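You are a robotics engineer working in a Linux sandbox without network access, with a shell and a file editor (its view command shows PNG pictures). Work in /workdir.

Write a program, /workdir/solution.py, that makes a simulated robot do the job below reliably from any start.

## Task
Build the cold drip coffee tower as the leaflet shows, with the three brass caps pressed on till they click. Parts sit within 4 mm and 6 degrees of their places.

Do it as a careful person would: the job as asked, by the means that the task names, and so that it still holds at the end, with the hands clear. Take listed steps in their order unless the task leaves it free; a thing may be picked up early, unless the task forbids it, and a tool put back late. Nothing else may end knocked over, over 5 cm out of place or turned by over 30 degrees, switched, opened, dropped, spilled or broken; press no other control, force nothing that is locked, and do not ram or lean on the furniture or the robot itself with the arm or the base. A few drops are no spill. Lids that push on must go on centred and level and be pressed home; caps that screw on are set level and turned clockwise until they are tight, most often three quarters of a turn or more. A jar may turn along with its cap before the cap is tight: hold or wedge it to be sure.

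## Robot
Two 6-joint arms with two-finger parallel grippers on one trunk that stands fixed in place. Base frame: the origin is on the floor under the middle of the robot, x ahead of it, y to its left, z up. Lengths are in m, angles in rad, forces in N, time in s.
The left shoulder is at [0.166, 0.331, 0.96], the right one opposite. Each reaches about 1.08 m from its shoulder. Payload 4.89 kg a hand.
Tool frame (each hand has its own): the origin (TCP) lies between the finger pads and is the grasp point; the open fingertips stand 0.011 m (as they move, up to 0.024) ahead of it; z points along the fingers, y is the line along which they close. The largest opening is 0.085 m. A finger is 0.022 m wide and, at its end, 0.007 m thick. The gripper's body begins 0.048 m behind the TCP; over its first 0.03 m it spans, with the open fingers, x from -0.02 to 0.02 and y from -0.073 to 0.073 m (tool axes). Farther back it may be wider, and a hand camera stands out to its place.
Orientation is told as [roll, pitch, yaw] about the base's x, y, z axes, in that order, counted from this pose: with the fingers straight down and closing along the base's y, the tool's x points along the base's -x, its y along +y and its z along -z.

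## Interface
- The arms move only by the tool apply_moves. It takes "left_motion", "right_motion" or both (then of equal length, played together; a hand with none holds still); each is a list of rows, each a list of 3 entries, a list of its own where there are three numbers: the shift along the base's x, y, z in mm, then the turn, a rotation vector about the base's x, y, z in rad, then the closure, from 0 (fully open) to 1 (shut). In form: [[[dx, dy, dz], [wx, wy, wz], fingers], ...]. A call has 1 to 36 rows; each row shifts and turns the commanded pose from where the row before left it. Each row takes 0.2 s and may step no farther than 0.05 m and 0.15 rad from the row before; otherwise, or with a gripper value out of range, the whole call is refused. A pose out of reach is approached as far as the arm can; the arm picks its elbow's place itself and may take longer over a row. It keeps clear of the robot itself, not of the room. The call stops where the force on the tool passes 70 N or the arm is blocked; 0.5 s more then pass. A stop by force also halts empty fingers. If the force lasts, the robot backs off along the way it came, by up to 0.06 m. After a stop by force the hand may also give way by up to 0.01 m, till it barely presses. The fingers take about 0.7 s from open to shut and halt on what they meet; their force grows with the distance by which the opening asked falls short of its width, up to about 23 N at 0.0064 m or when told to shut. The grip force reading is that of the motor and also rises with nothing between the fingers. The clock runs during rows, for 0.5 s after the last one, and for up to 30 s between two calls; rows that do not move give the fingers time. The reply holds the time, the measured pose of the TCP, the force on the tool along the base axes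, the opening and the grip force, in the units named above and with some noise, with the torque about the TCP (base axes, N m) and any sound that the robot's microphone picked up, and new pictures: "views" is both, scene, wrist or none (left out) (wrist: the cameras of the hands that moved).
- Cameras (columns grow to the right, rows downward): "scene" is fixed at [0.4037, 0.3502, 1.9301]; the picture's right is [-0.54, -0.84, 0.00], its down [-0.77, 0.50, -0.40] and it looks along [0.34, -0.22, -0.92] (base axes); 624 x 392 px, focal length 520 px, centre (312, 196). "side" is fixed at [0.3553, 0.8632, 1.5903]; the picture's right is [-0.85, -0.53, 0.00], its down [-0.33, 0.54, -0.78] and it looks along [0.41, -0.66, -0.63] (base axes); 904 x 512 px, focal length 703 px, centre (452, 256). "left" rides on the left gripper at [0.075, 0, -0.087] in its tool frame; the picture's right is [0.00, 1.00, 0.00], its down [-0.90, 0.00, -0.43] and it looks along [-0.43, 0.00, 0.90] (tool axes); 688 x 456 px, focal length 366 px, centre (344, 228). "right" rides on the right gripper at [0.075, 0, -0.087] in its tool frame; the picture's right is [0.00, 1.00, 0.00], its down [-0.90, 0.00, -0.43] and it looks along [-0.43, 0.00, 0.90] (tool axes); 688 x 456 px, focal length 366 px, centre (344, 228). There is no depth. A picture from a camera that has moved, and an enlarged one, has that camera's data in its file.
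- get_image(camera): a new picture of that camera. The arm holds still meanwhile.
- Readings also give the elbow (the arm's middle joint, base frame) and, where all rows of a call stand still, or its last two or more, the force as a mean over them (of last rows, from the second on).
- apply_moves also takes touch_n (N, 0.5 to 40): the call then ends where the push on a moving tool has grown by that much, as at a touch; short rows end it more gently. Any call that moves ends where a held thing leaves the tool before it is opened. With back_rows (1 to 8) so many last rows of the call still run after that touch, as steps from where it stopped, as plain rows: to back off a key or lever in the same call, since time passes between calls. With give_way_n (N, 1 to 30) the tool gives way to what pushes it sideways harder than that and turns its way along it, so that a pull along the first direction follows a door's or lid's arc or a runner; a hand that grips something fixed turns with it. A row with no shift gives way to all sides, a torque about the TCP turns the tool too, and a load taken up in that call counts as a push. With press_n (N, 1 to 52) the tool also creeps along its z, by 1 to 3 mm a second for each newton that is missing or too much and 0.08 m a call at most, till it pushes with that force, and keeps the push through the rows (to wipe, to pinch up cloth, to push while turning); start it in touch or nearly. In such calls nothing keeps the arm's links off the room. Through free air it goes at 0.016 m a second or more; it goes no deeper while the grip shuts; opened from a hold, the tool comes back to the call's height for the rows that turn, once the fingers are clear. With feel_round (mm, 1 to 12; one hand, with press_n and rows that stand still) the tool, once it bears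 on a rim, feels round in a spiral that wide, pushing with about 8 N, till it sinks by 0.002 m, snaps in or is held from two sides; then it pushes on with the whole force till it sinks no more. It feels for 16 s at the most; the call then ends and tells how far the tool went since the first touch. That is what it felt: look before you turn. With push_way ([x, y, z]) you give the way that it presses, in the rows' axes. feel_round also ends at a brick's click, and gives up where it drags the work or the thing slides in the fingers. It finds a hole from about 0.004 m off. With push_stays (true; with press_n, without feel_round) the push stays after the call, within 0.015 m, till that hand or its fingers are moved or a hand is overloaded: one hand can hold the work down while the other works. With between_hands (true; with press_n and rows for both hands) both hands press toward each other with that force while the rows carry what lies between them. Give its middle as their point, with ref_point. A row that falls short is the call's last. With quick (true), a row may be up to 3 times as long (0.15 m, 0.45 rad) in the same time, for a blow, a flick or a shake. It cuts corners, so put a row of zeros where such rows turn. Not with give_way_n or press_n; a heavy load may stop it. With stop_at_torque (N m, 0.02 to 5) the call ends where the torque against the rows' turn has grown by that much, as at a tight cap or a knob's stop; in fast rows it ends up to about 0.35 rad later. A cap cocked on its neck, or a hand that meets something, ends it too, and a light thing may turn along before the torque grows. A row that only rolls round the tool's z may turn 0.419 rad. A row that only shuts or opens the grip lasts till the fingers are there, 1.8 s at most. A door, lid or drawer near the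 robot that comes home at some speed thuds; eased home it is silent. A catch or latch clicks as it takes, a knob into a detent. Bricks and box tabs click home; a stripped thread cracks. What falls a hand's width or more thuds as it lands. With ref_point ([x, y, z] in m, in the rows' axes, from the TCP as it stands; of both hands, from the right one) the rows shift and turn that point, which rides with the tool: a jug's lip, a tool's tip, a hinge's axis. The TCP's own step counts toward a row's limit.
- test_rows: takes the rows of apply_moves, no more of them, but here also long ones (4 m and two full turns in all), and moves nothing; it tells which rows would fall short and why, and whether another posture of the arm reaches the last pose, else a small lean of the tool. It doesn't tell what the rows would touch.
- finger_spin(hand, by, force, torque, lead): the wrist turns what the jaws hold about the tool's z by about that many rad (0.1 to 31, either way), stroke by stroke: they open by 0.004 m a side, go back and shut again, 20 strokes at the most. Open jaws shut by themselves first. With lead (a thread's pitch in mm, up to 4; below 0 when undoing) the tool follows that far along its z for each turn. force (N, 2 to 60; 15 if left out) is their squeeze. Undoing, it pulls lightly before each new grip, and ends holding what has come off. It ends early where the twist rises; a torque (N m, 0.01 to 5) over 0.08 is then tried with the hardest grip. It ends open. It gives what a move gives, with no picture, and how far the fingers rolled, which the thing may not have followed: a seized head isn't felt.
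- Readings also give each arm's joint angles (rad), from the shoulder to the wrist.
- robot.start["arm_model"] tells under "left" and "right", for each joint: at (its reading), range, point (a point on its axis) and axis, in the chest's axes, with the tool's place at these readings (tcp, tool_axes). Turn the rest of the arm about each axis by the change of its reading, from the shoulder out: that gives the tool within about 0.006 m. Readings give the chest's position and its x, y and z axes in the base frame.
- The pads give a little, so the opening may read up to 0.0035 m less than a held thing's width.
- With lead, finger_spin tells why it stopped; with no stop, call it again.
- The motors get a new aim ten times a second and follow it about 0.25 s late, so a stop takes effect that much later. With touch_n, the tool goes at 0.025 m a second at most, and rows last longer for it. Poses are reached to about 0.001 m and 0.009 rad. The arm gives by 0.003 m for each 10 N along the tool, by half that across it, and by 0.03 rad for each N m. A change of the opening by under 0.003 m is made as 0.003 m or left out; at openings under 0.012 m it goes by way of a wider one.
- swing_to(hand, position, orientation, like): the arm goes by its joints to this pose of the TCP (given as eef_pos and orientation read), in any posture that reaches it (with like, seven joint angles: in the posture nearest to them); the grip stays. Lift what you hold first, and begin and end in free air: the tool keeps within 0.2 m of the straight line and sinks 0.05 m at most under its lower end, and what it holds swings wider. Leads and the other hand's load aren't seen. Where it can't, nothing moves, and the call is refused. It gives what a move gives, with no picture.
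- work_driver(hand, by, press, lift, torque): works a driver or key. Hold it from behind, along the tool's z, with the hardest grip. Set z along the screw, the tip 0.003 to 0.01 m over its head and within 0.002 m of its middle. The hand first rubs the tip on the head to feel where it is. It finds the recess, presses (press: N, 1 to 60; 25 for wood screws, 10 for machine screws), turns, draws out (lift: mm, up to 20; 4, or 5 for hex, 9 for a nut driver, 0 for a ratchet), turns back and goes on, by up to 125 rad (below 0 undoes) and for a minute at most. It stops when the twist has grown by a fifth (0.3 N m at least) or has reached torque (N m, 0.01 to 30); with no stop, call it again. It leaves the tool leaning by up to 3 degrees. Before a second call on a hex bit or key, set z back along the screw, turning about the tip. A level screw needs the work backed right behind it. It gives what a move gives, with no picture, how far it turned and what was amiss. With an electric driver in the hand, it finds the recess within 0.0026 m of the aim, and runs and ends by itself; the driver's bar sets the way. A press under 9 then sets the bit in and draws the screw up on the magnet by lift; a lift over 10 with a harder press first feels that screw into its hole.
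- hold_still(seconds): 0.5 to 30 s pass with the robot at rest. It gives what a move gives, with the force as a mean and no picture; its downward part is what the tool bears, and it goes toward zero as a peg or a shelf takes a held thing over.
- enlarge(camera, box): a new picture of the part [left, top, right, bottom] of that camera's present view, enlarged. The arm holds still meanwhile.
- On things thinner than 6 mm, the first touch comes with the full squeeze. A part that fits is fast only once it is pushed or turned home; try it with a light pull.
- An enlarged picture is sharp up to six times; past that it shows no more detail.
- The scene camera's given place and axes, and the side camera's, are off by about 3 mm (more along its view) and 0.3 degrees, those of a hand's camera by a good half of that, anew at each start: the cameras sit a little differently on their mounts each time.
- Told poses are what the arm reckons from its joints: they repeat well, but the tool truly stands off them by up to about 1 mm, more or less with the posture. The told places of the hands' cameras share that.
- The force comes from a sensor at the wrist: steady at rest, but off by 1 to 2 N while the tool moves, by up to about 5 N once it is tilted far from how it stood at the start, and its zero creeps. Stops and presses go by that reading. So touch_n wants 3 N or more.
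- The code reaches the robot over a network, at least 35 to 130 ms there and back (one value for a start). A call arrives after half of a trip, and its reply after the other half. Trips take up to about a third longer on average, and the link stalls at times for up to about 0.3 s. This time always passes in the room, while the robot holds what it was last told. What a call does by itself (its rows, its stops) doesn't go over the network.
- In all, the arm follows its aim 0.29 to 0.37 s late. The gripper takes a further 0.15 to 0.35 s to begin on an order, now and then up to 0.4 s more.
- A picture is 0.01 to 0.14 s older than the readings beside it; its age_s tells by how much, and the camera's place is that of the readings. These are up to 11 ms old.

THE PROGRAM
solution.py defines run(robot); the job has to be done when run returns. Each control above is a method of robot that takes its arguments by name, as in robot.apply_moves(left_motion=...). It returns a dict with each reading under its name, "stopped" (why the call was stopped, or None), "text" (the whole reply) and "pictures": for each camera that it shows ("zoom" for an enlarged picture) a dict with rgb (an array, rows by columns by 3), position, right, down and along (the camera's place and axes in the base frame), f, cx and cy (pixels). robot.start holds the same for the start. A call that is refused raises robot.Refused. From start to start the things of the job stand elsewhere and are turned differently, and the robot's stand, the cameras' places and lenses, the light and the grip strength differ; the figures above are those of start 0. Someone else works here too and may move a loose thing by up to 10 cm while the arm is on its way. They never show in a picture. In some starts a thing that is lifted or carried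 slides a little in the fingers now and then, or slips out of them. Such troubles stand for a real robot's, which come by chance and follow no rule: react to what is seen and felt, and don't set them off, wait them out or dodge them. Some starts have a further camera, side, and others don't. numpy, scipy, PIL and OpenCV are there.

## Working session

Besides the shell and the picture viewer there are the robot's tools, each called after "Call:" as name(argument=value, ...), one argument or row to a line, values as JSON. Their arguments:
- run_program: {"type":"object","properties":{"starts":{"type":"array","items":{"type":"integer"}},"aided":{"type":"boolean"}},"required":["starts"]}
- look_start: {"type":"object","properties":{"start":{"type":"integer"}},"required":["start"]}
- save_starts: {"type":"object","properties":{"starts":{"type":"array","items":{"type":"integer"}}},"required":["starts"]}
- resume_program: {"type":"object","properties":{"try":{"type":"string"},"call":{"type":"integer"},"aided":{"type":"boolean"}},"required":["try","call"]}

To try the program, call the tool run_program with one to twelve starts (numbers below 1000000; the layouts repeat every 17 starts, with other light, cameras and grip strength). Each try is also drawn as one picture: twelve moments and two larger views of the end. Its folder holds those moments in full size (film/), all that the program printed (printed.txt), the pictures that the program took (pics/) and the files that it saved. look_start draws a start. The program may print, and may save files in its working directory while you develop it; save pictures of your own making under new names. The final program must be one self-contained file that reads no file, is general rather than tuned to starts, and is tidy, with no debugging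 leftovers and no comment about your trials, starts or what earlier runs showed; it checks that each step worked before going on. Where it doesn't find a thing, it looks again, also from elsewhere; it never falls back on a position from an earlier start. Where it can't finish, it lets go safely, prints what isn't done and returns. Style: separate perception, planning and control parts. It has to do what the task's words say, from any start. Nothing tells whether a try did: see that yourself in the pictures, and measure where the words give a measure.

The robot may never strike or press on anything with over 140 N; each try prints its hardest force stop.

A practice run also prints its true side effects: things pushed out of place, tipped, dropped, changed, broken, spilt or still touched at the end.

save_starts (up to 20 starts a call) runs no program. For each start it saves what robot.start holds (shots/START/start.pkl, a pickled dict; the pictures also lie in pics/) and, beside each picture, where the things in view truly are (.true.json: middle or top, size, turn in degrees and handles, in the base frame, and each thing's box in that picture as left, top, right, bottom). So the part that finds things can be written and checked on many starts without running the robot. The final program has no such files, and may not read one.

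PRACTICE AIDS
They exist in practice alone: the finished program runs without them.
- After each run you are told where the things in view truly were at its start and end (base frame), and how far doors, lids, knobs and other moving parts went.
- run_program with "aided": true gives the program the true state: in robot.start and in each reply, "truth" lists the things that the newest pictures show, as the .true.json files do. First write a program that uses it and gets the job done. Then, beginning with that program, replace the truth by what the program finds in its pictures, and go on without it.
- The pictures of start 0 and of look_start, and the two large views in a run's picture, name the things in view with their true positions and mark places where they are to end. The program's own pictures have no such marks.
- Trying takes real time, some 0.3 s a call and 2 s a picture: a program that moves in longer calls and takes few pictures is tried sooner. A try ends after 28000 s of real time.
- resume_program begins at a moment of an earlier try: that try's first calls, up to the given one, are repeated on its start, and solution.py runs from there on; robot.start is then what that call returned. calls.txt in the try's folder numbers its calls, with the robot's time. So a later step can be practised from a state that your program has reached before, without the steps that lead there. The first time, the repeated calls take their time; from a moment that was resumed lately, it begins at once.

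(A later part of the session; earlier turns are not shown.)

```bash
cd /workdir && cat src/h_job.py
```

```text
def pointing_down(x, y, z, tilt=0.0):
    return frame((x, y, z)) @ turn(-Y * tilt) @ frame(rotation=FINGERS_DOWN)


WAITING = {"left": pointing_down(0.45, 0.6, 1.1), "right": pointing_down(0.45, -0.6, 1.1)}
OVERVIEWS = [{"left": pointing_down(0.7, 0.46, 1.08), "right": pointing_down(0.7, -0.42, 1.08)},
             {"left": pointing_down(0.72, 0.2, 1.08), "right": pointing_down(0.72, -0.16, 1.08)},
             {"left": pointing_down(0.85, 0.22, 1.08, 0.15), "right": pointing_down(0.87, -0.4, 1.06, 0.15)},
             {"left": pointing_down(0.6, 0.36, 1.02, 0.5), "right": pointing_down(0.62, -0.26, 1.0, 0.55)}]


class Pilot:
    """Leads the arms through free air, round all that is known."""

    def __init__(self, body, world):
        self.body, self.world = body, world

    def withdraw(self, hand):
        if apart(self.body.tool(hand), WAITING[hand]) > 20 * MM:
            self.travel(Arm(hand), Arm(hand).joints(WAITING[hand][None])[0], self.body.opening(hand))

    def reach(self, arm, tool, opening, load=None):
        """Brings a hand to a pose, with the other arm out of its way."""
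        self.withdraw(HANDS[arm.hand == HANDS[0]])
        self.travel(arm, arm.joints(tool[None])[0], opening, load)

    def travel(self, arm, joints, opening, load=None):
        present = self.body.arm(arm.hand)
        if present != arm:
            self.travel(present, present.threshold, self.body.opening(arm.hand))
            self.body.swing(arm)
        if load:
            skin = carry(inverse(load.hold), load.thing.shape.skin)
            router = Router(arm, self.world.without(load.thing), opening, skin)
        else:
            router = Router(arm, self.world.things + self.world.lost, opening)
            self.body.set_fingers(arm.hand, opening)
        corners = router.route(self.body.joints(arm.hand), joints)
        if corners is None:
            raise NoWay(f"no free way for the {arm.hand} hand")
        self.body.travel(arm, corners, 0.5 if load else 1.0)

    def look_at(self, points, distances=(0.26, 0.32), arms=ARMS, former_eyes=()):
        """A view of the points from wherever they show best; None if they can't be seen."""
        for arm, joints in plan_looks(self.world, points, distances, arms, former_eyes)[:4]:
            try:
                self.reach(arm, arm.poses(joints[None])[0], FULL_OPENING)
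            except NoWay:
                continue
            return self.body.look(arm.hand)[0]
        return None


# ============================================================================
# The job
# ============================================================================

class Scout:
    """Keeps the world model true: finds the things, and checks that they are where they are thought to be."""

    MOST_LOOKS = 40

    def __init__(self, pilot):
        self.pilot, self.body, self.world = pilot, pilot.body, pilot.world

    def survey(self):
        """Calibrates the cameras and finds the whole kit."""
        body, shots = self.body, {hand: [] for hand in HANDS}
        for hand in HANDS if self.world.things else ():
            self.pilot.withdraw(hand)
        for poses in [WAITING] + OVERVIEWS:
            body.go({hand: straight(body.tool(hand), poses[hand]) for hand in HANDS})
            if poses is WAITING:
                overview = body.overlook()
            for hand in HANDS:
                shots[hand].append(body.look(hand))
        views = []
        for hand in HANDS:
            body.mounts[hand] = calibrate_mount([view for view, _ in shots[hand][:3]])
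            own = [view.taken_from(tool @ body.mounts[hand], view.blockers) for view, tool in shots[hand][1:]]
            body.greys[hand] = table_grey(own, TABLE_HEIGHT)
            for view in own:
                view.grey = body.greys[hand]
            views += own
        overview.grey = body.greys["scene"] = table_grey([overview], TABLE_HEIGHT)
        self.find_kit(views, [overview])

    def look_at_thing(self, thing, former_eyes=()):
        distances = np.array([0.15, 0.2, 0.28]) + thing.shape.radius
        return self.pilot.look_at(all_points([thing]), distances, former_eyes=former_eyes)

    def find_kit(self, views, far_views):
        """Looks into the views, then at doubtful sightings and at unseen places, till nothing is missing."""
        world, hopes, checked = self.world, Hopes(Terrain([])), []
        for _ in range(self.MOST_LOOKS):
            finder = Finder(world, views, far_views, checked)
            doubtful = [sighting.thing for kind in world.missing() for sighting in finder.find(kind)]
            if not world.missing():
                return
            unchecked = [thing for thing in doubtful if not finder.was_checked(thing)]
            if unchecked:
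                checked.append(unchecked[0].middle)
                view = self.look_at_thing(unchecked[0])
            else:
                view = self.pilot.look_at(hopes.next_places(views, world.things))
            views += [view] * bool(view)
        raise Hopeless(f"not found: {', '.join(world.missing())}")

    def recover(self, lost):
        """Looks at unseen places and at whatever might be the lost thing, till it is found."""
        known = [thing for thing in self.world.things if not (lost.kind == "base" and thing.placed)]
        hunt, views = Hunt(lost.kind, known), []
        hopes = Hopes(hunt.terrain, [lost])
        for count in range(self.MOST_LOOKS):
            suspect = hunt.suspect(max(1.5 - 0.1 * count, 0.9))
            view = self.look_at_thing(*suspect) if suspect else self.pilot.look_at(hopes.next_places(views, known))
            if view:
                views.append(view)
                hunt.add(view)
                found = hunt.catch()
                if found:
                    self.world.lost.remove(lost)
                    self.world.things.append(found)
                    return
        raise Hopeless(f"the {lost.kind} is nowhere to be seen")

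    def verify(self, thing, view=None):
        """Refines a thing's pose from the view or from a look of its own, and gives it up as lost if it isn't there."""
        enough = 0.6 if thing.kind == "plate" else 0.45
        for look, least in ((lambda: view, enough), (lambda: self.look_at_thing(thing), 0.7 * enough)):
            view = look()
            if view:
                fit = EdgeFitter([thing], [view], self.world.without(thing)).fit(resting(thing, 1.5))
                if fit.support > least and fit.seen > 12:
                    thing.pose = fit.motion @ thing.pose
                    return
        if view and fit.seen > 12:
            self.world.lose(thing)
            raise Trouble(f"the {thing.kind} isn't in its place")


class Handler:
    """Picks things up and puts them down."""

    # Where a part that doesn't go in is tried next (mm): along the camera's view, which tells least, and across it.
    PROBES = [(0, 0), (0, 0), (3, 0), (-3, 0), (0, 3), (0, -3), (6, 0), (-6, 0), (4, 4), (-4, -4), (4, -4), (-4, 4)]

    def __init__(self, scout):
        self.scout, self.pilot, self.body, self.world = scout, scout.pilot, scout.body, scout.world
        self.load, self.replans = None, 0

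    # --- Picking up

    def pick(self, thing, transfer):
        """Takes a thing up; False if it lies otherwise than the transfer was planned for."""
        access, hand, planned = transfer.pick, transfer.arm.hand, thing.pose
        start, others = shifted(access.tool, access.empty_way), self.world.without(thing)
        hidden = access.leeway and in_sight((start @ CAMERA_MOUNT)[:3, 3], all_points([thing]), others).mean() < 0.35
        view = self.scout.look_at_thing(thing) if hidden else None
        self.pilot.reach(transfer.arm, start, access.opening)
        sighting = confirm(thing, [view or self.body.look(hand)[0]], others)
        if sighting.merit < 0.5 and sighting.support < 0.55:
            self.world.lose(thing)
            raise Trouble(f"the {thing.kind} isn't where it was")
        shift, thing.pose = sighting.thing.middle - thing.middle, sighting.thing.pose
        turned, fussy = norm(turn_between(planned, thing.pose)) / DEG, self.replans < 2
        if norm(shift) > (1.5 if access.leeway and fussy else 5) * MM or turned > (8 if fussy else 22):
            self.replans += 1
            return False
        self.replans = 0
        tool = thing.pose @ inverse(planned) @ access.tool if turned < 8 else shifted(access.tool, shift)
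        self.body.move(hand, shifted(tool, 0.8 * access.empty_way))
        try:
            self.body.feel_along(hand, tool, 18 if access.leeway else 7)
            self.grasp(thing, transfer, sighting.support)
        except Trouble:
            self.let_go(hand, access.opening, shifted(tool, access.empty_way))
            self.world.lose(thing)
            raise
        lifted = shifted(thing.pose, access.loaded_way)
        self.body.move(hand, lifted @ self.load.hold, 0.35)
        self.inspect_load()
        if lifted[2, 3] - thing.position[2] > 3 * MM:
            self.body.move(hand, shifted(self.body.tool(hand), Z * (lifted[2, 3] - thing.position[2])), 0.35)
        return True

    def grasp(self, thing, transfer, support):
        """Shuts the fingers on a thing whose edges have shown with this support."""
        hand, meant = transfer.arm.hand, transfer.pick.meant
        view, tool = self.body.look(hand)
        fit = EdgeFitter([thing], [view], self.world.without(thing)).fit(resting(thing, 1.2))
        if fit.seen > 12 and fit.support < 0.45 * support:
            raise Trouble(f"the {thing.kind} isn't between the fingers")
        self.body.set_fingers(hand, 0)
        if abs(self.body.opening(hand) - transfer.grip.width + 1 * MM) > 4 * MM:
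            raise Trouble(f"the fingers didn't shut on the {thing.kind} as they should")
        # The pads square the thing up; only its offsets within their plane remain.
        seen, contact = inverse(tool) @ fit.motion @ thing.pose, Z * 10 * MM
        twist = np.r_[carry(seen @ inverse(meant), contact) - contact, turn_between(meant, seen)] * [1, 0, 1, 0, 1, 0]
        hold = inverse(twisted(meant, twist, contact))
        illusion = fit_illusion(thing.moved(fit.motion), view, self.world.without(thing))
        thing.pose = tool @ inverse(hold)
        self.load = Load(thing, transfer.arm, transfer.grip, hold, illusion.support, illusion.motion[:3, 3] @ tool[:3, :3])

    def holds(self):
        return self.body.opening(self.load.arm.hand) > 2.5 * MM and not self.body.slipped

    def inspect_load(self):
        """Measures how the thing sits in the hand; gives the view and the tool's pose in the thing's frame."""
        load, thing = self.load, self.load.thing
        view, tool = self.body.look(load.arm.hand)
        if not self.holds():
            raise Trouble(f"the {thing.kind} slipped out of the hand")
        illusion = tool[:3, :3] @ load.illusion
        thing.pose = shifted(tool @ inverse(load.hold), illusion)
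        opening = self.body.opening(load.arm.hand)
        fit, slid = fit_in_hand(thing, tool, opening, view, self.world.without(thing), load.support)
        thing.pose = shifted(fit.motion @ thing.pose, -illusion)
        load.in_doubt = fit.support < (0.3 if abs(opening - load.grip.width) < 5 * MM else 0.6) * load.support
        if load.in_doubt:
            raise Trouble(f"it doesn't show how the {thing.kind} sits in the hand")
        hold = inverse(thing.pose) @ tool
        if slid:
            if apart(hold, load.hold) > 2 * MM or norm(turn_between(hold, load.hold)) > 2 * DEG:
                load.grip = Grip(hold, opening + 0.5 * MM)
            load.hold, load.support = hold, fit.support
        return view, hold

    # --- Putting down

    def let_go(self, hand, opening, clear):
        self.body.set_fingers(hand, opening)
        self.body.move(hand, clear, 0.4)

    def aligned(self, target, hold):
        """The tool's pose, turned no more than needed, that brings the held thing to the target."""
        if self.load.thing.kind != "plate":
            off = inverse(target) @ self.body.tool(self.load.arm.hand) @ inverse(hold)
            target = target @ turn(Z * np.arctan2(off[1, 0] - off[0, 1], off[0, 0] + off[1, 1]))
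        return target @ hold

    def lower(self, tool, depth, force=5):
        """Lowers the hand to the tool's pose till it touches; tells how far above that pose it stopped."""
        hand = self.load.arm.hand
        heights = [self.body.tool(hand)[2, 3] - tool[2, 3]]
        while heights[-1] > -7 * MM:
            delicate = heights[-1] < 7 * MM or heights[-1] > depth - 6 * MM
            heights.append(heights[-1] - (1.3 if delicate else 4) * MM)
        self.body.follow({hand: [shifted(tool, Z * height) for height in heights]}, touch_n=force)
        if not self.holds():
            raise Trouble(f"the {self.load.thing.kind} slipped out of the hand")
        return self.body.tool(hand)[2, 3] - tool[2, 3]

    def insert(self, aim, depth):
        """Lowers the held thing into its place, which `aim` finds in a view; gives the pose that it was aimed at."""
        hand, kind = self.load.arm.hand, self.load.thing.kind
        # Round parts that have gone in a good way find the rest by themselves.
        low_enough = {"plate": 5 * MM, "carafe": 2.5 * MM}.get(kind, max(4 * MM, depth - 8 * MM))
        for along, across in np.array(self.PROBES) * MM:
            for _ in range(3):
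                view, hold = self.inspect_load()
                target = aim(view)
                tool = self.aligned(target, hold)
                tool = shifted(tool, along * unit(np.cross(tool[:3, 1], Z)) + across * tool[:3, 1])
                way = shifted(tool, Z * (depth + 6 * MM))
                far = norm((way - self.body.tool(hand))[:2, 3]) > 7 * MM or norm(turn_between(way, self.body.tool(hand))) > 5 * DEG
                self.body.move(hand, shifted(way, Z * 6 * MM * far), 0.3)
                if not far:
                    break
            height = self.lower(tool, depth)
            if 2.5 * MM < height < depth - 6 * MM:
                height = self.lower(tool, depth, 10)
            if height < low_enough:
                return tool @ inverse(hold)
            self.body.move(hand, shifted(self.body.tool(hand), Z * (depth + 10 * MM - height)), 0.3)
        raise Trouble(f"the {kind} doesn't go in")

    def press_home(self):
        """Presses the held cap down, ever harder, till it is heard to click; tells whether it was."""
        for force in (18, 26, 34, 40):
            if not self.body.clicked:
                self.body.press_down(self.load.arm.hand, force)
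        return self.body.clicked

    def seat(self, target, depth, aim=None):
        """Takes the held thing into its place; gives the hand's access and the thing's pose there."""
        load, thing = self.load, self.load.thing
        access = plan_putting(load, target, depth, self.world.without(thing))
        if not access:
            raise Trouble(f"the {thing.kind} can't be put there as it is held")
        self.pilot.reach(load.arm, shifted(access.tool, access.loaded_way), load.grip.width, load)
        self.body.sounds.clear()
        return access, self.insert(aim or (lambda view: target), depth)

    def leave(self, access, pose):
        """Lets the seated thing go, and checks that it stays."""
        thing, hand = self.load.thing, self.load.arm.hand
        thing.pose, self.load = pose, None
        self.let_go(hand, access.opening, shifted(self.body.tool(hand), access.empty_way))
        self.scout.verify(thing, self.body.look(hand)[0])

    def put(self, target, depth):
        self.leave(*self.seat(target, depth))

    def empty_hand(self):
        """Puts a thing that is still held aside, or gives one up as lost that has fallen."""
        load, thing, hand = self.load, self.load.thing, self.load.arm.hand
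        others = self.world.without(thing)
        self.body.stand(hand, 4)
        if self.holds():
            tipped = (table_places(thing.kind, lean, others) for lean in (0, 90, 55))
            places = (place for place in itertools.chain(parking_places(thing.kind, others), *tipped)
                      if not load.in_doubt and plan_putting(load, *place, others))
            for place in itertools.islice(places, load.parkings_tried, 3):
                load.parkings_tried += 1
                return self.put(*place)
            self.set_down_anyhow()
        tool = self.body.tool(hand)
        opening, way = plan_leaving(load, tool, others)
        thing.pose, self.load = tool @ inverse(load.hold), None
        self.world.lose(thing)
        self.let_go(hand, opening, shifted(tool, way))

    def set_down_anyhow(self):
        """Lowers the held thing onto a free place till it or the hand touches."""
        load, hand = self.load, self.load.arm.hand
        for low in plan_setting_down(load, self.body.tool(hand), self.world.without(load.thing))[:4]:
            try:
                self.pilot.reach(load.arm, shifted(low, 0.07 * Z), load.grip.width, load)
            except NoWay:
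                continue
            self.body.follow({hand: straight(self.body.tool(hand), shifted(low, -0.04 * Z), 0.12)}, touch_n=5)
            return


class Job:
    """Follows the leaflet, and takes stock after whatever goes wrong."""

    MOST_ATTEMPTS = 18

    def __init__(self, robot):
        self.body, self.world = Body(robot), World()
        self.pilot = Pilot(self.body, self.world)
        self.scout = Scout(self.pilot)
        self.handler = Handler(self.scout)
        self.built, self.steps = {}, leaflet_steps(Thing("base", np.eye(4)))
        self.clicked, self.attempts = set(), Counter()

    def aim(self, step, view):
        """The step's target as a view of the hand shows it; a plate hides too much of its posts for that."""
        whole, bearers = fit_bearers(step, self.built, view, self.world.things)
        if whole.seen > 40 and whole.support < 0.15:
            raise Trouble("the tower isn't where it was")
        return step.target(self.built if step.kind == "plate" else bearers)

    def check_storey(self, arms=ARMS):
        """Looks at the parts that have been built in since the last plate."""
        parts = list(itertools.takewhile(lambda part: part.kind not in ("plate", "base"), reversed(self.built.values())))
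        tops = np.vstack([carry(part.pose, circle(5 * MM, part.shape.high[2], 4)) for part in parts])
        view = self.pilot.look_at(tops, (0.24, 0.3), arms)
        for part in parts:
            self.scout.verify(part, view)

    def check_carafe(self, step):
        """Strikes the carafe off the list again if it is off the middle of its ring, which leaves it much play."""
        carafe = self.built[step.name]
        view = self.pilot.look_at(all_points([carafe]), (0.28, 0.33))
        for part in (self.built["base"], carafe):
            self.scout.verify(part, view)
        if not self.sits(step, carafe, step.target(self.built)):
            self.built.pop(step.name).placed = False

    def sits(self, step, thing, target):
        """Whether a part is in its place."""
        if step.kind == "cap":
            return step in self.clicked and apart(thing.pose, target) < 10 * MM
        askew = norm(turn_between(thing.pose, target)) if step.kind == "plate" else lean_of(thing.pose)
        return apart(thing.pose, target) < (2.6 if step.kind == "carafe" else 3.2) * MM and askew < 2.5 * DEG

    def fit_part(self, step):
        """Brings a part one transfer nearer to its place in the tower."""
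        target, depth = step.target(self.built), step.depth * MM
        thing = min(self.world.all(step.kind, placed=False),
                    key=lambda each: (apart(each.pose, target) > 40 * MM, each.middle[0]))
        if self.sits(step, thing, target):
            thing.placed, self.built[step.name] = True, thing
            return
        plan = plan_transfers(thing, self.world.without(thing), target, depth)
        transfer = plan[0] if plan else plan_righting(thing, self.world.without(thing))
        if not transfer:
            self.world.lose(thing)
            raise Trouble(f"no way to get at the {step.kind}")
        if len(plan) == 1 and step.kind == "plate":
            self.check_storey([transfer.arm])
            target = step.target(self.built)
        if not self.handler.pick(thing, transfer):
            return
        if len(plan) != 1:
            self.handler.put(transfer.target, transfer.depth)
            return
        access, pose = self.handler.seat(target, depth, partial(self.aim, step))
        if step.kind == "cap" and self.handler.press_home():
            self.clicked.add(step)
        thing.placed, self.built[step.name] = True, thing
        self.handler.leave(access, pose)
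        if step.kind == "carafe" and self.attempts[1] < 6:
            self.check_carafe(step)

    def clear_the_way(self):
        """Parks the parts that would be hard to get at once the tower has grown."""
        built, loose = dict(self.built), [thing for thing in self.world.things if not thing.placed]
        for step in self.steps_left():
            target = step.target(built)
            thing = min((each for each in loose if each.kind == step.kind), key=lambda each: each.middle[0])
            loose.remove(thing)
            later = loose + list(built.values())
            if norm((thing.middle - built["base"].middle)[:2]) < 0.3 and step.kind != "plate":
                cost = pick_cost(thing, later)
                if cost > GOOD_TRANSFER - 1 and pick_cost(thing, self.world.without(thing)) < cost - 1:
                    for _ in range(3):
                        plan = plan_transfers(thing, self.world.without(thing), target, step.depth * MM, later)
                        if plan and self.handler.pick(thing, plan[0]):
                            self.handler.put(plan[0].target, plan[0].depth)
                            break
            built[step.name] = Thing(step.kind, target)

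    def steps_left(self):
        return [step for step in self.steps if step.name not in self.built]

    def take_stock(self):
        """Empties the hand, finds what is missing, and strikes what has left the tower off the list."""
        if self.handler.load:
            self.handler.empty_hand()
            for base in self.world.all("base"):
                self.scout.verify(base)
        while self.world.lost:
            self.scout.recover(self.world.lost[-1])
        if self.world.missing():
            self.scout.survey()
        base, former = self.world.all("base")[0], self.built.get("base")
        self.built = {name: part for name, part in self.built.items() if part in self.world.things}
        if base is not former:
            for part in self.built.values():
                part.pose = base.pose @ inverse(former.pose) @ part.pose
            base.placed, self.built, self.steps = True, {"base": base, **self.built}, leaflet_steps(base)

    def build(self):
        while self.attempts[len(self.built)] < self.MOST_ATTEMPTS:
            self.attempts[len(self.built)] += 1
            try:
                self.take_stock()
                if not self.steps_left():
                    return self.check_storey()
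                step = self.steps_left()[0]
                if step is self.steps[2]:
                    self.clear_the_way()
                if self.attempts[len(self.built)] % 4 == 3:
                    for name in step.bearers:
                        self.scout.verify(self.built[name])
                self.fit_part(step)
            except Trouble as trouble:
                print(f"Setback: {trouble}")
        raise Hopeless("too many setbacks")

    def finish(self):
        """Puts down what is still held, and takes the hands clear."""
        for action in [self.handler.empty_hand] * bool(self.handler.load) + [partial(self.pilot.withdraw, hand) for hand in HANDS]:
            try:
                action()
            except Trouble as trouble:
                print(f"Setback: {trouble}")


def run(robot):
    job = Job(robot)
    try:
        job.build()
    except Hopeless as reason:
        print(f"Giving up: {reason}.  Not done: {', '.join(step.name for step in job.steps_left()) or 'the check'}.")
    for step in job.steps:
        if step.kind == "cap" and step.name in job.built and step not in job.clicked:
            print(f"Not sure to be done: {step.name} wasn't heard to click.")
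    job.finish()
```

```bash
cd /workdir && cat src/f_planning.py
```

```text
# ============================================================================
# Planning
# ============================================================================

ROOMY = 25 * MM
PAD_MARGIN, HAND_MARGIN, ARM_MARGIN = 1.2 * MM, 1 * MM, 8 * MM
# By how much the open fingers stand wider than the thing between them, and the cost of that.
SLACKS = {22 * MM: 0.0, 12 * MM: 0.5, 6 * MM: 1.5}


def gaps(things, balls):
    """The gap between each ball and the nearest thing or the table, cut off where it is roomy."""
    centres, radii = balls[..., :3].reshape(-1, 3), balls[..., 3].ravel()
    distance = centres[:, 2] - TABLE_HEIGHT
    for size in (radii < 16 * MM, radii >= 16 * MM):
        within = radii[size].max(initial=0) + ROOMY
        distance[size] = np.minimum(distance[size], distance_to(things, centres[size], within))
    return np.minimum(distance - radii, ROOMY).reshape(balls.shape[:-1])


def spare_room(arm, joints, opening, things):
    """For each set of joint angles, the room beyond the margins: at the pads, and at the rest of the arm."""
    spare, reached = np.full((len(joints), 2), -1.0), ~np.isnan(joints[:, 0])
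    if reached.any():
        hand, links = placed_balls(arm.poses(joints[reached]), hand_balls(opening)), arm.balls(joints[reached])
        camera, forearm = hand[:, -3:-2], links[:, :-4]
        folded = norm(camera[..., :3] - forearm[..., :3]) - camera[..., 3] - forearm[..., 3]
        at_hand, at_links = gaps(things, hand), np.minimum(gaps(things, links).min(1), folded.min(1) - 10 * MM)
        spare[reached, 0] = at_hand[:, :PAD_BALLS].min(1) - PAD_MARGIN
        spare[reached, 1] = np.minimum(at_hand[:, PAD_BALLS:].min(1) - HAND_MARGIN, at_links - ARM_MARGIN)
    return spare


def strain(joints, spare):
    """A cost for postures near the arm's limits and in tight places; endless where they are ruled out."""
    elbow, wrist, roll = joints[:, 2], np.abs(joints[:, 4]), np.abs(joints[:, 5])
    posture = 2 * np.maximum([0.65 - elbow, np.abs(wrist - np.pi / 2) - 0.8, roll - 2.6], 0).sum(0) + 0.1 * roll
    tightness = np.sum([2 * MM, 8 * MM] / (np.maximum(spare, 0) + 1.5 * MM), 1)
    return np.where(spare.min(1) > 0, posture + tightness, np.inf)


@dataclass(eq=False)
class Grip:
    """A way to hold a thing: the tool's pose in the thing's frame, and the width between the pads."""
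    hold: np.ndarray
    width: float
    cost: float = 0.0


# Where round things are gripped: the radius there, and heights over the foot, the best first.
BANDS = {"long post": (11.5, (90, 70, 110, 125)), "short post": (11.5, (70, 55, 90)), "carafe": (27, (72, 76)),
         "funnel": (28, (33, 36)), "chamber": (27.5, (66, 72)), "sieve": (28, (56, 58.5)),
         "spreader": (7.8, (19, 21)), "cap": (11, (12, 15)), "globe": (26.8, (116, 118)),
         "stopper": (29, (13, 15.5)), "needle": (10, (110, 112.5, 115))}
# Where else they may be gripped when they have fallen.
SPARE_BANDS = {"long post": [(11.5, (50, 32, 8)), (5, (153,))], "short post": [(11.5, (35, 100, 8)), (5, (123,))],
               "carafe": [(36, (28, 8))], "funnel": [(5.3, (3,))], "chamber": [(27.5, (28,)), (34, (47.5,))],
               "sieve": [(23.6, (32, 12))], "spreader": [(27, (8.5,)), (20.3, (3,))], "stopper": [(23.6, (3,))],
               "globe": [(34, (36.5,))], "needle": [(3, (80, 60, 40, 20))]}
TILTS = np.array([0, 12, 22, 30, 38, 45, 52, 60, 68, 76, 90, 105, 120, 135, 150, 165, 180]) * DEG


def pinch(contact, width, tilt, bite, aside=0):
    """The tool that pinches along y at the contact's pose, tilted about y.

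    Its tips are `bite` beyond the contact, and its pads' middle is `aside` from it (mm).
    """
    return contact @ turn(-Y * tilt) @ frame((aside * MM, 0, fingertip(width) - bite * MM), FINGERS_DOWN)


def round_grips(radius, heights, manner):
    tilts = steps(150, 4) * DEG if manner == "fine" else np.r_[TILTS, -TILTS[1:-1]]
    contacts = {"usual": [(16, 0), (10, 0), (5.5, 0)], "spare": [(10, 0), (5.5, 0), (3, 0)],
                "fine": [(7, 0), (3.5, 0), (4.5, 6), (4.5, -6)]}[manner]
    for (rank, height), tilt, (bite, aside) in itertools.product(enumerate(heights), tilts, contacts):
        hold = pinch(frame(Z * height * MM), 2 * radius * MM, tilt, bite, aside)
        sights = carry(inverse(hold @ CAMERA_MOUNT), [(0, 0, 0), (0, 0, -35 * MM)])
        unseen = np.sum(np.abs(np.arctan2(sights[:, 1], sights[:, 2])) > 28 * DEG)
        cost = 0.15 * rank + 4 / bite + 0.15 * abs(aside) + 0.5 * unseen + 0.7 * abs(tilt - 25 * DEG) ** 0.5
        yield Grip(hold, 2 * radius * MM, cost)


def end_grips(kind):
    """One pad goes on the thing's foot, the other one on its top."""
    shape = SHAPES[kind]
    for side, aside, bite in itertools.product((1, -1), steps(5, 2.5), (8, 5.5, 3.5, 2)):
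        contact = frame(shape.middle) @ turn(X * side * np.pi / 2)
        yield Grip(pinch(contact, shape.high[2], 0, bite, aside), shape.high[2], 1 + 4 / bite + 0.1 * abs(aside))


def plate_grips():
    """One finger goes into the middle hole, the other one on the edge."""
    board = SHAPES["plate"].solids[0]
    for side, half_turn, tilt in itertools.product(range(4), (0, np.pi), steps(32, 4) * DEG):
        finger = 11 * MM / np.cos(tilt) + board.half[2] * abs(np.tan(tilt))
        width = board.half[1] - np.sqrt(board.holes[0, 2] ** 2 - finger ** 2)
        contact = turn(Z * side * np.pi / 2) @ upright((0, width / 2 - board.half[1], board.half[2]), half_turn)
        for bite in (12, 4):
            yield Grip(pinch(contact, width, tilt, bite), width, 6 / bite + 5 * abs(tilt) + 240 * tilt ** 4)


def is_clean(kind, grip):
    """Whether nothing but the pads' faces touches the thing in this grip."""
    balls = placed_balls(grip.hold[None], hand_balls(grip.width))[0, PAD_BALLS:]
    room = SHAPES[kind].distance(balls[:, :3], 60 * MM) - balls[:, 3]
    return room.min() > 3.5 * MM and pad_gap(Thing(kind, np.eye(4)), grip.hold, grip.width) > -0.45 * MM


@cache
def grip_sets(kind, manner):
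    """The usual, the fine, the spare or the endwise grips, in sets of about one width."""
    if manner == "endwise":
        sets = [end_grips(kind)] if kind in ("cap", "spreader", "stopper") else []
    elif manner == "spare":
        sets = [round_grips(*spare, manner) for spare in SPARE_BANDS.get(kind, [])]
    else:
        sets = [plate_grips() if kind == "plate" else round_grips(*BANDS[kind], manner)]
    return list(filter(None, ([grip for grip in grips if is_clean(kind, grip)] for grips in sets)))


@dataclass
class Load:
    """A thing in a hand: the grip that is planned with, the hold as measured, and how it showed when it was gripped.

    `illusion` is the shift, in the tool's frame, from where the thing is to where the hand's camera shows it.
    """
    thing: Thing
    arm: Arm
    grip: Grip
    hold: np.ndarray
    support: float
    illusion: np.ndarray
    in_doubt: bool = False
    parkings_tried: int = 0


@dataclass
class Access:
    """How a hand gets at a thing: its pose there, the shifts by which it leaves, and by how much it cuts the margins.

    `meant` is the thing's pose in the tool's frame once the fingers have shut on it.
    """
    tool: np.ndarray
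    meant: np.ndarray
    opening: float
    empty_way: np.ndarray
    loaded_way: np.ndarray
    leeway: float


class Site:
    """The ways in which one arm can hold a thing at one pose, by grip and by spin about the thing's axis.

    With skews (degrees about the upright), also the ways in which the pads turn the thing as they shut.
    """

    def __init__(self, arm, thing, others, grips, rise=0.0, step=15, leeway=0.0, skews=(0,)):
        self.arm, self.thing, self.others, self.rise, self.leeway, self.accesses = arm, thing, others, rise, leeway, {}
        spins = np.arange(0, 1 if thing.kind == "plate" else 360, step)
        turns = grid(skews, spins) * DEG
        poses = np.array([spun(thing, skew) @ thing.pose @ turn(Z * spin) for skew, spin in turns])
        self.spins = turns[:, 1]
        tools = poses @ np.array([grip.hold for grip in grips])[:, None]
        joints = arm.joints(tools.reshape(-1, 4, 4))
        joints[tools[..., 2, 2].ravel() > 0.3] = np.nan
        costs = [strain(batch, spare_room(arm, batch, grips[0].width, others) + leeway)
                 for batch in np.array_split(joints, len(joints) // 3000 + 1)]
        self.grips, self.tools = grips, tools
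        self.costs = np.concatenate(costs).reshape(tools.shape[:2]) + 5 * np.abs(turns[:, 0])

    def narrowed(self):
        """Drops the grips that are ruled out; None if all are."""
        kept = np.flatnonzero(np.isfinite(self.costs.min(1)))
        self.grips, self.tools, self.costs = [self.grips[k] for k in kept], self.tools[kept], self.costs[kept]
        return self if len(kept) else None

    def along(self, tool, shifts, opening, things):
        joints = self.arm.joints(np.array([shifted(tool, shift) for shift in shifts]))
        spare = spare_room(self.arm, joints, opening, things) + self.leeway
        jumps = np.r_[False, np.abs(np.diff(joints, axis=0)).max(1) > 0.5]
        return np.where(jumps, np.inf, strain(joints, spare))

    def empty_way(self, tool, width):
        """The cost, the opening and the shift of the best straight way out for the open hand."""
        back, ways = -tool[:3, 2], []
        itself = self.thing.shape.distance
        directions = [back, unit(back + Z), Z, unit(back * [1, 1, 0] + 0.05 * Z)]
        for (rank, direction), slack in itertools.product(enumerate(directions), SLACKS):
            opening, shifts = min(width + slack, FULL_OPENING), np.outer(np.linspace(0, 0.1, 15), direction)
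            balls = placed_balls(np.array([inverse(self.thing.pose) @ shifted(tool, shift) for shift in shifts]),
                                 hand_balls(opening))
            room = (itself(balls[..., :3].reshape(-1, 3), 60 * MM).reshape(len(shifts), -1) - balls[..., 3]).min(1)
            costs = np.where(room > 2 * MM - self.leeway, self.along(tool, shifts, opening, self.others), np.inf)
            costs = np.maximum.accumulate(costs) + 12 * (0.1 - norm(shifts)) + 0.3 * rank + SLACKS[slack]
            end = int(np.argmin(np.where(room > 8 * MM, costs, np.inf)[7:])) + 7
            ways.append((costs[end], opening, shifts[end]))
            if costs[end] < 2 + SLACKS[slack]:
                break
        return min(ways, key=lambda way: way[0])

    def loaded_way(self, tool, width):
        """The cost and the shift of a straight way out that brings the held thing clear of the others."""
        skin = carry(self.thing.pose, self.thing.shape.skin)
        lengths = np.arange(0, 0.15, 0.006)
        back = unit(-tool[:3, 2] * [1, 1, 0] - 0.01 * X)
        sideways = [unit(carry(turn(Z * yaw * DEG), back) + slope * Z)
                    for yaw, slope in [(0, 0.25)] + [(yaw, 0.04) for yaw in (0, 40, -40, 90, -90)]]
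        for direction in [Z] if self.rise else [Z] + sideways:
            shifts = np.outer(lengths, direction)
            room = distance_to(self.others, (skin + shifts[:, None]).reshape(-1, 3), ROOMY).reshape(len(shifts), -1).min(1)
            costs = np.where(room > min(room[0], 0) - 1.5 * MM, self.along(tool, shifts, width, self.others), np.inf)
            costs = np.maximum.accumulate(costs) + 80 * np.maximum(18 * MM - room, 0)
            costs += 50 * np.maximum(max(self.rise, 20 * MM) + 16 * MM - lengths, 0) + lengths
            end = int(np.argmin(np.where((room > 5 * MM) & (lengths > self.rise), costs, np.inf)))
            if end:
                return costs[end], shifts[end]
        return np.inf, None

    def settle(self, index):
        """The access by a grip's cheapest spin; None while that spin's cost is still being raised to its true one."""
        key = index, int(np.argmin(self.costs[index]))
        if key in self.accesses:
            return self.accesses[key]
        tool, width = self.tools[key], self.grips[index].width
        cost, loaded = self.loaded_way(tool, width)
        if np.isfinite(cost):
            empty_cost, opening, empty = self.empty_way(tool, width)
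            meant = inverse(turn(Z * self.spins[key[1]]) @ self.grips[index].hold)
            cost, self.accesses[key] = (cost + empty_cost) / 2, Access(tool, meant, opening, empty, loaded, self.leeway)
        self.costs[key] = max(cost - 0.4, self.costs[key])
        return None


def common_grip(sites, limit=np.inf):
    """The cheapest grip that suits all the sites, as (cost, grip, accesses); None if none is under the limit."""
    own = np.array([grip.cost for grip in sites[0].grips])
    while True:
        totals = own + sum(site.costs.min(1) for site in sites)
        index = int(np.argmin(totals))
        if not totals[index] < limit:
            return None
        accesses = [site.settle(index) for site in sites]
        if None not in accesses:
            return totals[index], sites[0].grips[index], accesses


@dataclass
class Transfer:
    """One arm takes a thing to a pose; `depth` is how far the thing goes into or onto something there."""
    arm: Arm
    grip: Grip
    pick: Access
    target: np.ndarray
    depth: float
    cost: float


RACK_DEPTHS = {"globe": 34, "chamber": 45, "funnel": 18, "needle": 100, "long post": 15, "short post": 15}
# The leans at which things are put down on the bare table.
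TABLE_LEANS = {"plate": 0, "carafe": 0, "sieve": 0, "spreader": 0, "stopper": 0, "cap": 90, "long post": 90,
               "short post": 90, "needle": 86, "funnel": 48, "chamber": 75, "globe": 70}


def free_spots(kind, others, count):
    """Places on the table with room for a thing and for a hand over it."""
    spots = grid(np.arange(0.66, 0.9, 0.02), np.arange(-0.5, 0.5, 0.02), [TABLE_HEIGHT])
    columns = (spots[:, None] + np.outer([0.008, 0.03, 0.06, 0.16, 0.28], Z)).reshape(-1, 3)
    room = distance_to(others, columns, 0.2).reshape(len(spots), -1).min(1)
    breadth = norm(SHAPES[kind].hull[:, :2]).max()
    merits = np.where((room > breadth + 30 * MM) & (spots[:, 0] > TABLE_EDGE + breadth + 30 * MM),
                      np.minimum(room, breadth + 0.09) - 0.15 * np.abs(spots[:, 1]), -np.inf)
    for _ in range(count):
        if np.isfinite(merits.max()):
            spot = spots[np.argmax(merits)]
            merits[norm(spots - spot) < 0.11] = -np.inf
            yield spot


def table_places(kind, lean, others):
    yaws = (0, 90, 180, 270) if kind == "plate" else (180, 135, 225, 90, 270, 0) if lean else (0,)
    for spot in free_spots(kind, others, 5):
        yield from ((upright(spot, yaw * DEG) @ rest_pose(kind, lean), 0.0) for yaw in yaws)


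def parking_places(kind, others):
    """Poses, with their depths, in which a thing can be put down for a while."""
    for slot in World(others).free_slots(kind):
        depth = RACK_DEPTHS.get(kind, 0) * MM
        yield from ((slot @ turn(Z * yaw), depth) for yaw in np.arange(0, 360, 90 if kind == "plate" else 360) * DEG)
    yield from table_places(kind, TABLE_LEANS[kind], others)


ARMS = [Arm(hand) for hand in HANDS]
ALL_ARMS = ARMS + [Arm(hand, flipped=True) for hand in HANDS]
# Ever wider searches for a way to pick a thing up: arms, manners of grip with their steps in spin, leeway and surcharge.
SEARCHES = [(ARMS, {"usual": 15}, 0, 0), (ARMS, {"endwise": 5, "fine": 5, "spare": 10}, 0, 0),
            (ALL_ARMS, {"endwise": 1.5, "fine": 6, "spare": 6}, 3 * MM, 8)]
GOOD_TRANSFER, REGRIP_SAVING = 6.0, 2.0


def pick_sites(thing, others, search=SEARCHES[0]):
    arms, manners, leeway, _ = search
    skews = (0, 10, -10, 20, -20) if leeway and thing.kind == "cap" else (0,)
    sites = [Site(arm, thing, others, grips, 0, step, leeway, skews).narrowed()
             for arm in arms for manner, step in manners.items() for grips in grip_sets(thing.kind, manner)]
    return sorted(filter(None, sites), key=lambda site: site.costs.min())


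def pick_cost(thing, others):
    """How hard it is to pick the thing up at all."""
    best = np.inf
    for search in SEARCHES:
        for site in pick_sites(thing, others, search) if best > GOOD_TRANSFER + search[3] else []:
            best = min(best, (common_grip([site], best) or [np.inf])[0] + search[3])
    return best


def best_transfer(picks, target, others, depth, limit=np.inf):
    """The cheapest transfer from one of the sites to the target pose."""
    best = None
    for pick in picks:
        if pick.costs.min() < limit:
            found = common_grip([pick, Site(pick.arm, Thing(pick.thing.kind, target), others, pick.grips, depth)], limit)
            if found:
                limit, grip, (access, _) = found
                best = Transfer(pick.arm, grip, access, target, depth, limit)
    return best


def plan_transfers(thing, others, target, depth, later=None):
    """The transfers that bring a thing to its target: straight there, or else by way of a parking place.

    With `later`, the things that will stand about when its turn comes, it is parked now in any case.
    """
    best, least = [], np.inf
    for search in SEARCHES:
        surcharge = search[3]
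        picks = pick_sites(thing, others, search) if least > GOOD_TRANSFER + surcharge + 1 else []
        picks = [site for site in picks if common_grip([site], least - surcharge)]
        direct = None if later else best_transfer(picks, target, others, depth, least - surcharge)
        if direct:
            best, least = [direct], direct.cost + surcharge
        for pose, sunk in parking_places(thing.kind, later or others) if picks and least > GOOD_TRANSFER else []:
            limit, regrip = least - surcharge + REGRIP_SAVING, pick_sites(Thing(thing.kind, pose), later or others)
            second = best_transfer(regrip, target, later or others, depth, limit)
            first = second and best_transfer(picks, pose, others, sunk, limit - second.cost)
            if first:
                best, least = [first, second], first.cost + second.cost + surcharge - REGRIP_SAVING
                if second.cost < GOOD_TRANSFER:
                    break
    return best


def plan_righting(thing, others):
    """For a thing that no plan suits: a transfer to a free place, as nearly upright as the hand can turn it."""
    for search in SEARCHES:
        picks = [site for site in pick_sites(thing, others, search) if common_grip([site])]
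        for lean in sorted((0, 30, 55, 75, 90), reverse=thing.kind == "cap") if picks else ():
            for pose, depth in table_places(thing.kind, lean, others):
                transfer = best_transfer(picks, pose, others, depth)
                if transfer:
                    return transfer
    return None


def plan_putting(load, target, depth, others):
    """How the hand gets at the target with the thing as it holds it; None if it can't."""
    for leeway in (0, 3 * MM):
        found = common_grip([Site(load.arm, Thing(load.thing.kind, target), others, [load.grip], depth, 5, leeway)])
        if found:
            return found[2][0]
    return None


def plan_setting_down(load, tool, others):
    """Poses of the tool, the best first, in which it all but sets its load down on a free place, however that sits."""
    thing, options = Thing(load.thing.kind, tool @ inverse(load.hold)), []
    rightings = [np.eye(4), turn(Rotation.align_vectors(-Z, tool[:3, 2])[0].as_rotvec())]
    stands = World(others).free_slots("plate") if thing.kind == "plate" else []
    spots = [*free_spots(thing.kind, others, 5), *(stand[:3, 3] for stand in stands)]
    for spot, righting, yaw in itertools.product(spots, rightings, steps(180, 30) * DEG):
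        motion = upright(spot, yaw) @ righting @ frame(-thing.middle)
        balls, bottom = placed_balls((motion @ tool)[None], hand_balls(load.grip.width))[0], thing.moved(motion).bottom
        lowest = min(bottom, np.min(balls[:, 2] - balls[:, 3]))
        low = shifted(motion @ tool, Z * (spot[2] + 10 * MM - lowest))
        joints = load.arm.joints(np.array([shifted(low, Z * height) for height in np.linspace(0, 0.08, 5)]))
        cost = strain(joints, spare_room(load.arm, joints, load.grip.width, others)).max()
        if np.isfinite(cost):
            options.append((cost + 40 * (bottom - lowest) + 0.5 * norm(turn_between(tool, low)), low))
    return [low for _, low in sorted(options, key=lambda option: option[0])]


def plan_leaving(load, tool, others):
    """The opening and the shift with which the hand gets clear of what it has held."""
    thing = Thing(load.thing.kind, tool @ inverse(load.hold))
    cost, opening, way = Site(load.arm, thing, others, [load.grip], leeway=3 * MM).empty_way(tool, load.grip.width)
    return (opening, way) if np.isfinite(cost) else (min(load.grip.width + 6 * MM, FULL_OPENING), 0 * way)


class Router:
    """Finds an arm's way through free air, as corners in joint space."""

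    LEVERS = np.array([0.9, 0.9, 0.6, 0.35, 0.3, 0.18])
    # Ever wider searches: the numbers of chance detours and of steps out of the ends, and the room (mm) that is wanted.
    TRIES = [(0, 0, 10), (30, 0, 10), (90, 0, 10), (90, 0, 4), (60, 20, 4), (60, 25, 1), (200, 10, 1)]
    chance = np.random.default_rng(0)

    def __init__(self, arm, things, opening, load=np.zeros((0, 3))):
        self.arm, self.things, self.opening = arm, things, opening
        self.load = np.c_[load, np.zeros(len(load))]

    def room(self, joints):
        load = gaps(self.things, placed_balls(self.arm.poses(joints), self.load))
        return np.minimum(spare_room(self.arm, joints, self.opening, self.things).min(1), load.min(1, initial=ROOMY))

    def is_clear(self, joints, ends, rooms, wanted):
        """Whether each posture has room enough; near the ends it needs hardly more than they have."""
        poses, away = self.arm.poses(joints), norm((joints[:, None] - ends) * self.LEVERS)
        needed = np.minimum((np.minimum(rooms, 0.6 * rooms) - 1 * MM + 12 * wanted * away).min(1), wanted)
        over_table = min(TABLE_EDGE + 0.04, self.arm.poses(ends)[:, 0, 3].min() - 0.02)
        nearest = over_table if len(self.load) and wanted > 5 * MM else 0.33
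        return (self.room(joints) > needed) & (poses[:, 0, 3] > nearest) & (poses[:, 2, 3] < 1.45)

    def way_out(self, joints, count):
        """Postures that lead in so many small steps from a tight place up into the open."""
        way = [joints]
        for _ in range(count):
            trials = way[-1] + self.chance.normal(0, 7 * MM, (80, 6)) / self.LEVERS
            trials = np.vstack([way[-1], trials[~np.isnan(self.arm.joints(self.arm.poses(trials))[:, 0])]])
            rooms = np.min([self.room(trials), self.room((trials + way[-1]) / 2), np.full(len(trials), 12 * MM)], 0)
            way.append(trials[np.argmax(rooms + 0.15 * self.arm.poses(trials)[:, 2, 3])])
        return way

    def detours(self, ends, count):
        """Postures above and before the two ends, and so many by chance about and under the way between them."""
        chance = self.chance
        shifts = grid([0, -0.06, -0.16], [0], [0, 0.03, 0.07, 0.12, 0.18, 0.27])[1:]
        shares = np.r_[np.repeat([0, 1], len(shifts)), np.clip(chance.uniform(-0.4, 1.4, count), 0, 1)]
        poses = self.arm.poses(ends[0] + shares[:, None] * (ends[1] - ends[0]))
        strays = chance.uniform((-0.3, -0.2, -0.05), (0.05, 0.2, 0.35), (count, 3)) * chance.uniform(0.1, 1, (count, 1))
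        poses[:, :3, 3] += np.vstack([shifts, shifts, strays])
        if len(self.load):
            lowered = poses.copy()
            lowered[:, 2, 3] -= self.heights(poses) - chance.uniform(0.14, 0.4, len(poses)) ** 2
            poses = np.vstack([poses, lowered])
        joints = self.arm.joints(poses)
        return joints[~np.isnan(joints[:, 0])]

    def heights(self, poses):
        """How high the load hangs over the table."""
        return placed_balls(poses, self.load)[..., 2].min(1) - TABLE_HEIGHT

    def hazards(self, corners):
        """The weight of each leg: a load is best carried low, and far from the table's edge."""
        if not len(self.load):
            return 1
        poses = self.arm.poses(corners)
        hazards = 1 + 25 * self.heights(poses) * (1 + 6 * np.maximum(TABLE_EDGE + 0.2 - poses[:, 0, 3], 0))
        return np.add.outer(hazards, hazards) / 2

    def route(self, start, goal):
        ends = np.array([start, goal])
        rooms = self.room(ends)
        for count, way_steps, room in self.TRIES[2 if len(self.load) else 0:]:
            first, last, wanted = self.way_out(start, way_steps), self.way_out(goal, way_steps), room * MM
            detours = np.vstack([*first[1:], *last[1:], self.detours(np.array([first[-1], last[-1]]), count)])
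            corners = np.vstack([ends, detours[self.is_clear(detours, ends, rooms, wanted)]])
            lengths, clear = norm((corners[:, None] - corners) * self.LEVERS), set()
            costs = lengths * self.hazards(corners) + 0.1
            while True:
                onward, path = dijkstra(costs, indices=1, return_predecessors=True)[1], [0]
                while onward[path[-1]] >= 0:
                    path.append(onward[path[-1]])
                if path[-1] != 1:
                    break
                for leg in sorted(set(zip(path, path[1:])) - clear, key=min):
                    joints = np.linspace(*corners[list(leg)], int(lengths[leg] / (12 * MM)) + 8)
                    if not all(self.is_clear(part, ends, rooms, wanted).all() for part in (joints[3::6], joints)):
                        costs[leg] = costs[leg[::-1]] = np.inf
                        break
                    clear.add(leg)
                else:
                    return corners[path]
        return None


def plan_looks(world, points, distances, arms, former_eyes):
    """Arms and their joint angles from which the hand's camera sees the points anew, the best first."""
    aim, looks = points.mean(0), []
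    slants = [(0, 0)] + list(itertools.product((20, 38, 55, 70), range(0, 360, 30)))
    for (slant, bearing), distance in itertools.product(slants, distances):
        sight = upright(aim, bearing * DEG) @ turn(Y * (np.pi - slant * DEG)) @ frame(-Z * distance)
        tools = np.array([sight @ turn(Z * roll) @ turn(-X * 8 * DEG) for roll in np.arange(0, 360, 45) * DEG])
        likeness = max([unit(eye - aim) @ -sight[:3, 2] for eye in former_eyes], default=0)
        cost = 0.3 * abs(slant - 25) * DEG + distance + 10 * max(likeness - 0.8, 0)
        looks.append((sight[:3, 3], cost, tools @ inverse(CAMERA_MOUNT)))
    options = []
    for arm in arms:
        joints = arm.joints(np.vstack([tools for _, _, tools in looks]))
        room = spare_room(arm, joints, FULL_OPENING, world.things + world.lost)
        costs = strain(joints, room - 8 * MM).reshape(len(looks), -1)
        for (eye, cost, _), rolls, postures in zip(looks, costs, joints.reshape(len(looks), -1, 6)):
            seen = in_sight(eye, points, world.things).mean() if np.isfinite(rolls.min()) else 0
            if seen:
                options.append((cost + 0.2 * rolls.min() - 3 * seen, arm, postures[np.argmin(rolls)]))
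    return [option[1:] for option in sorted(options, key=lambda option: option[0])]
```

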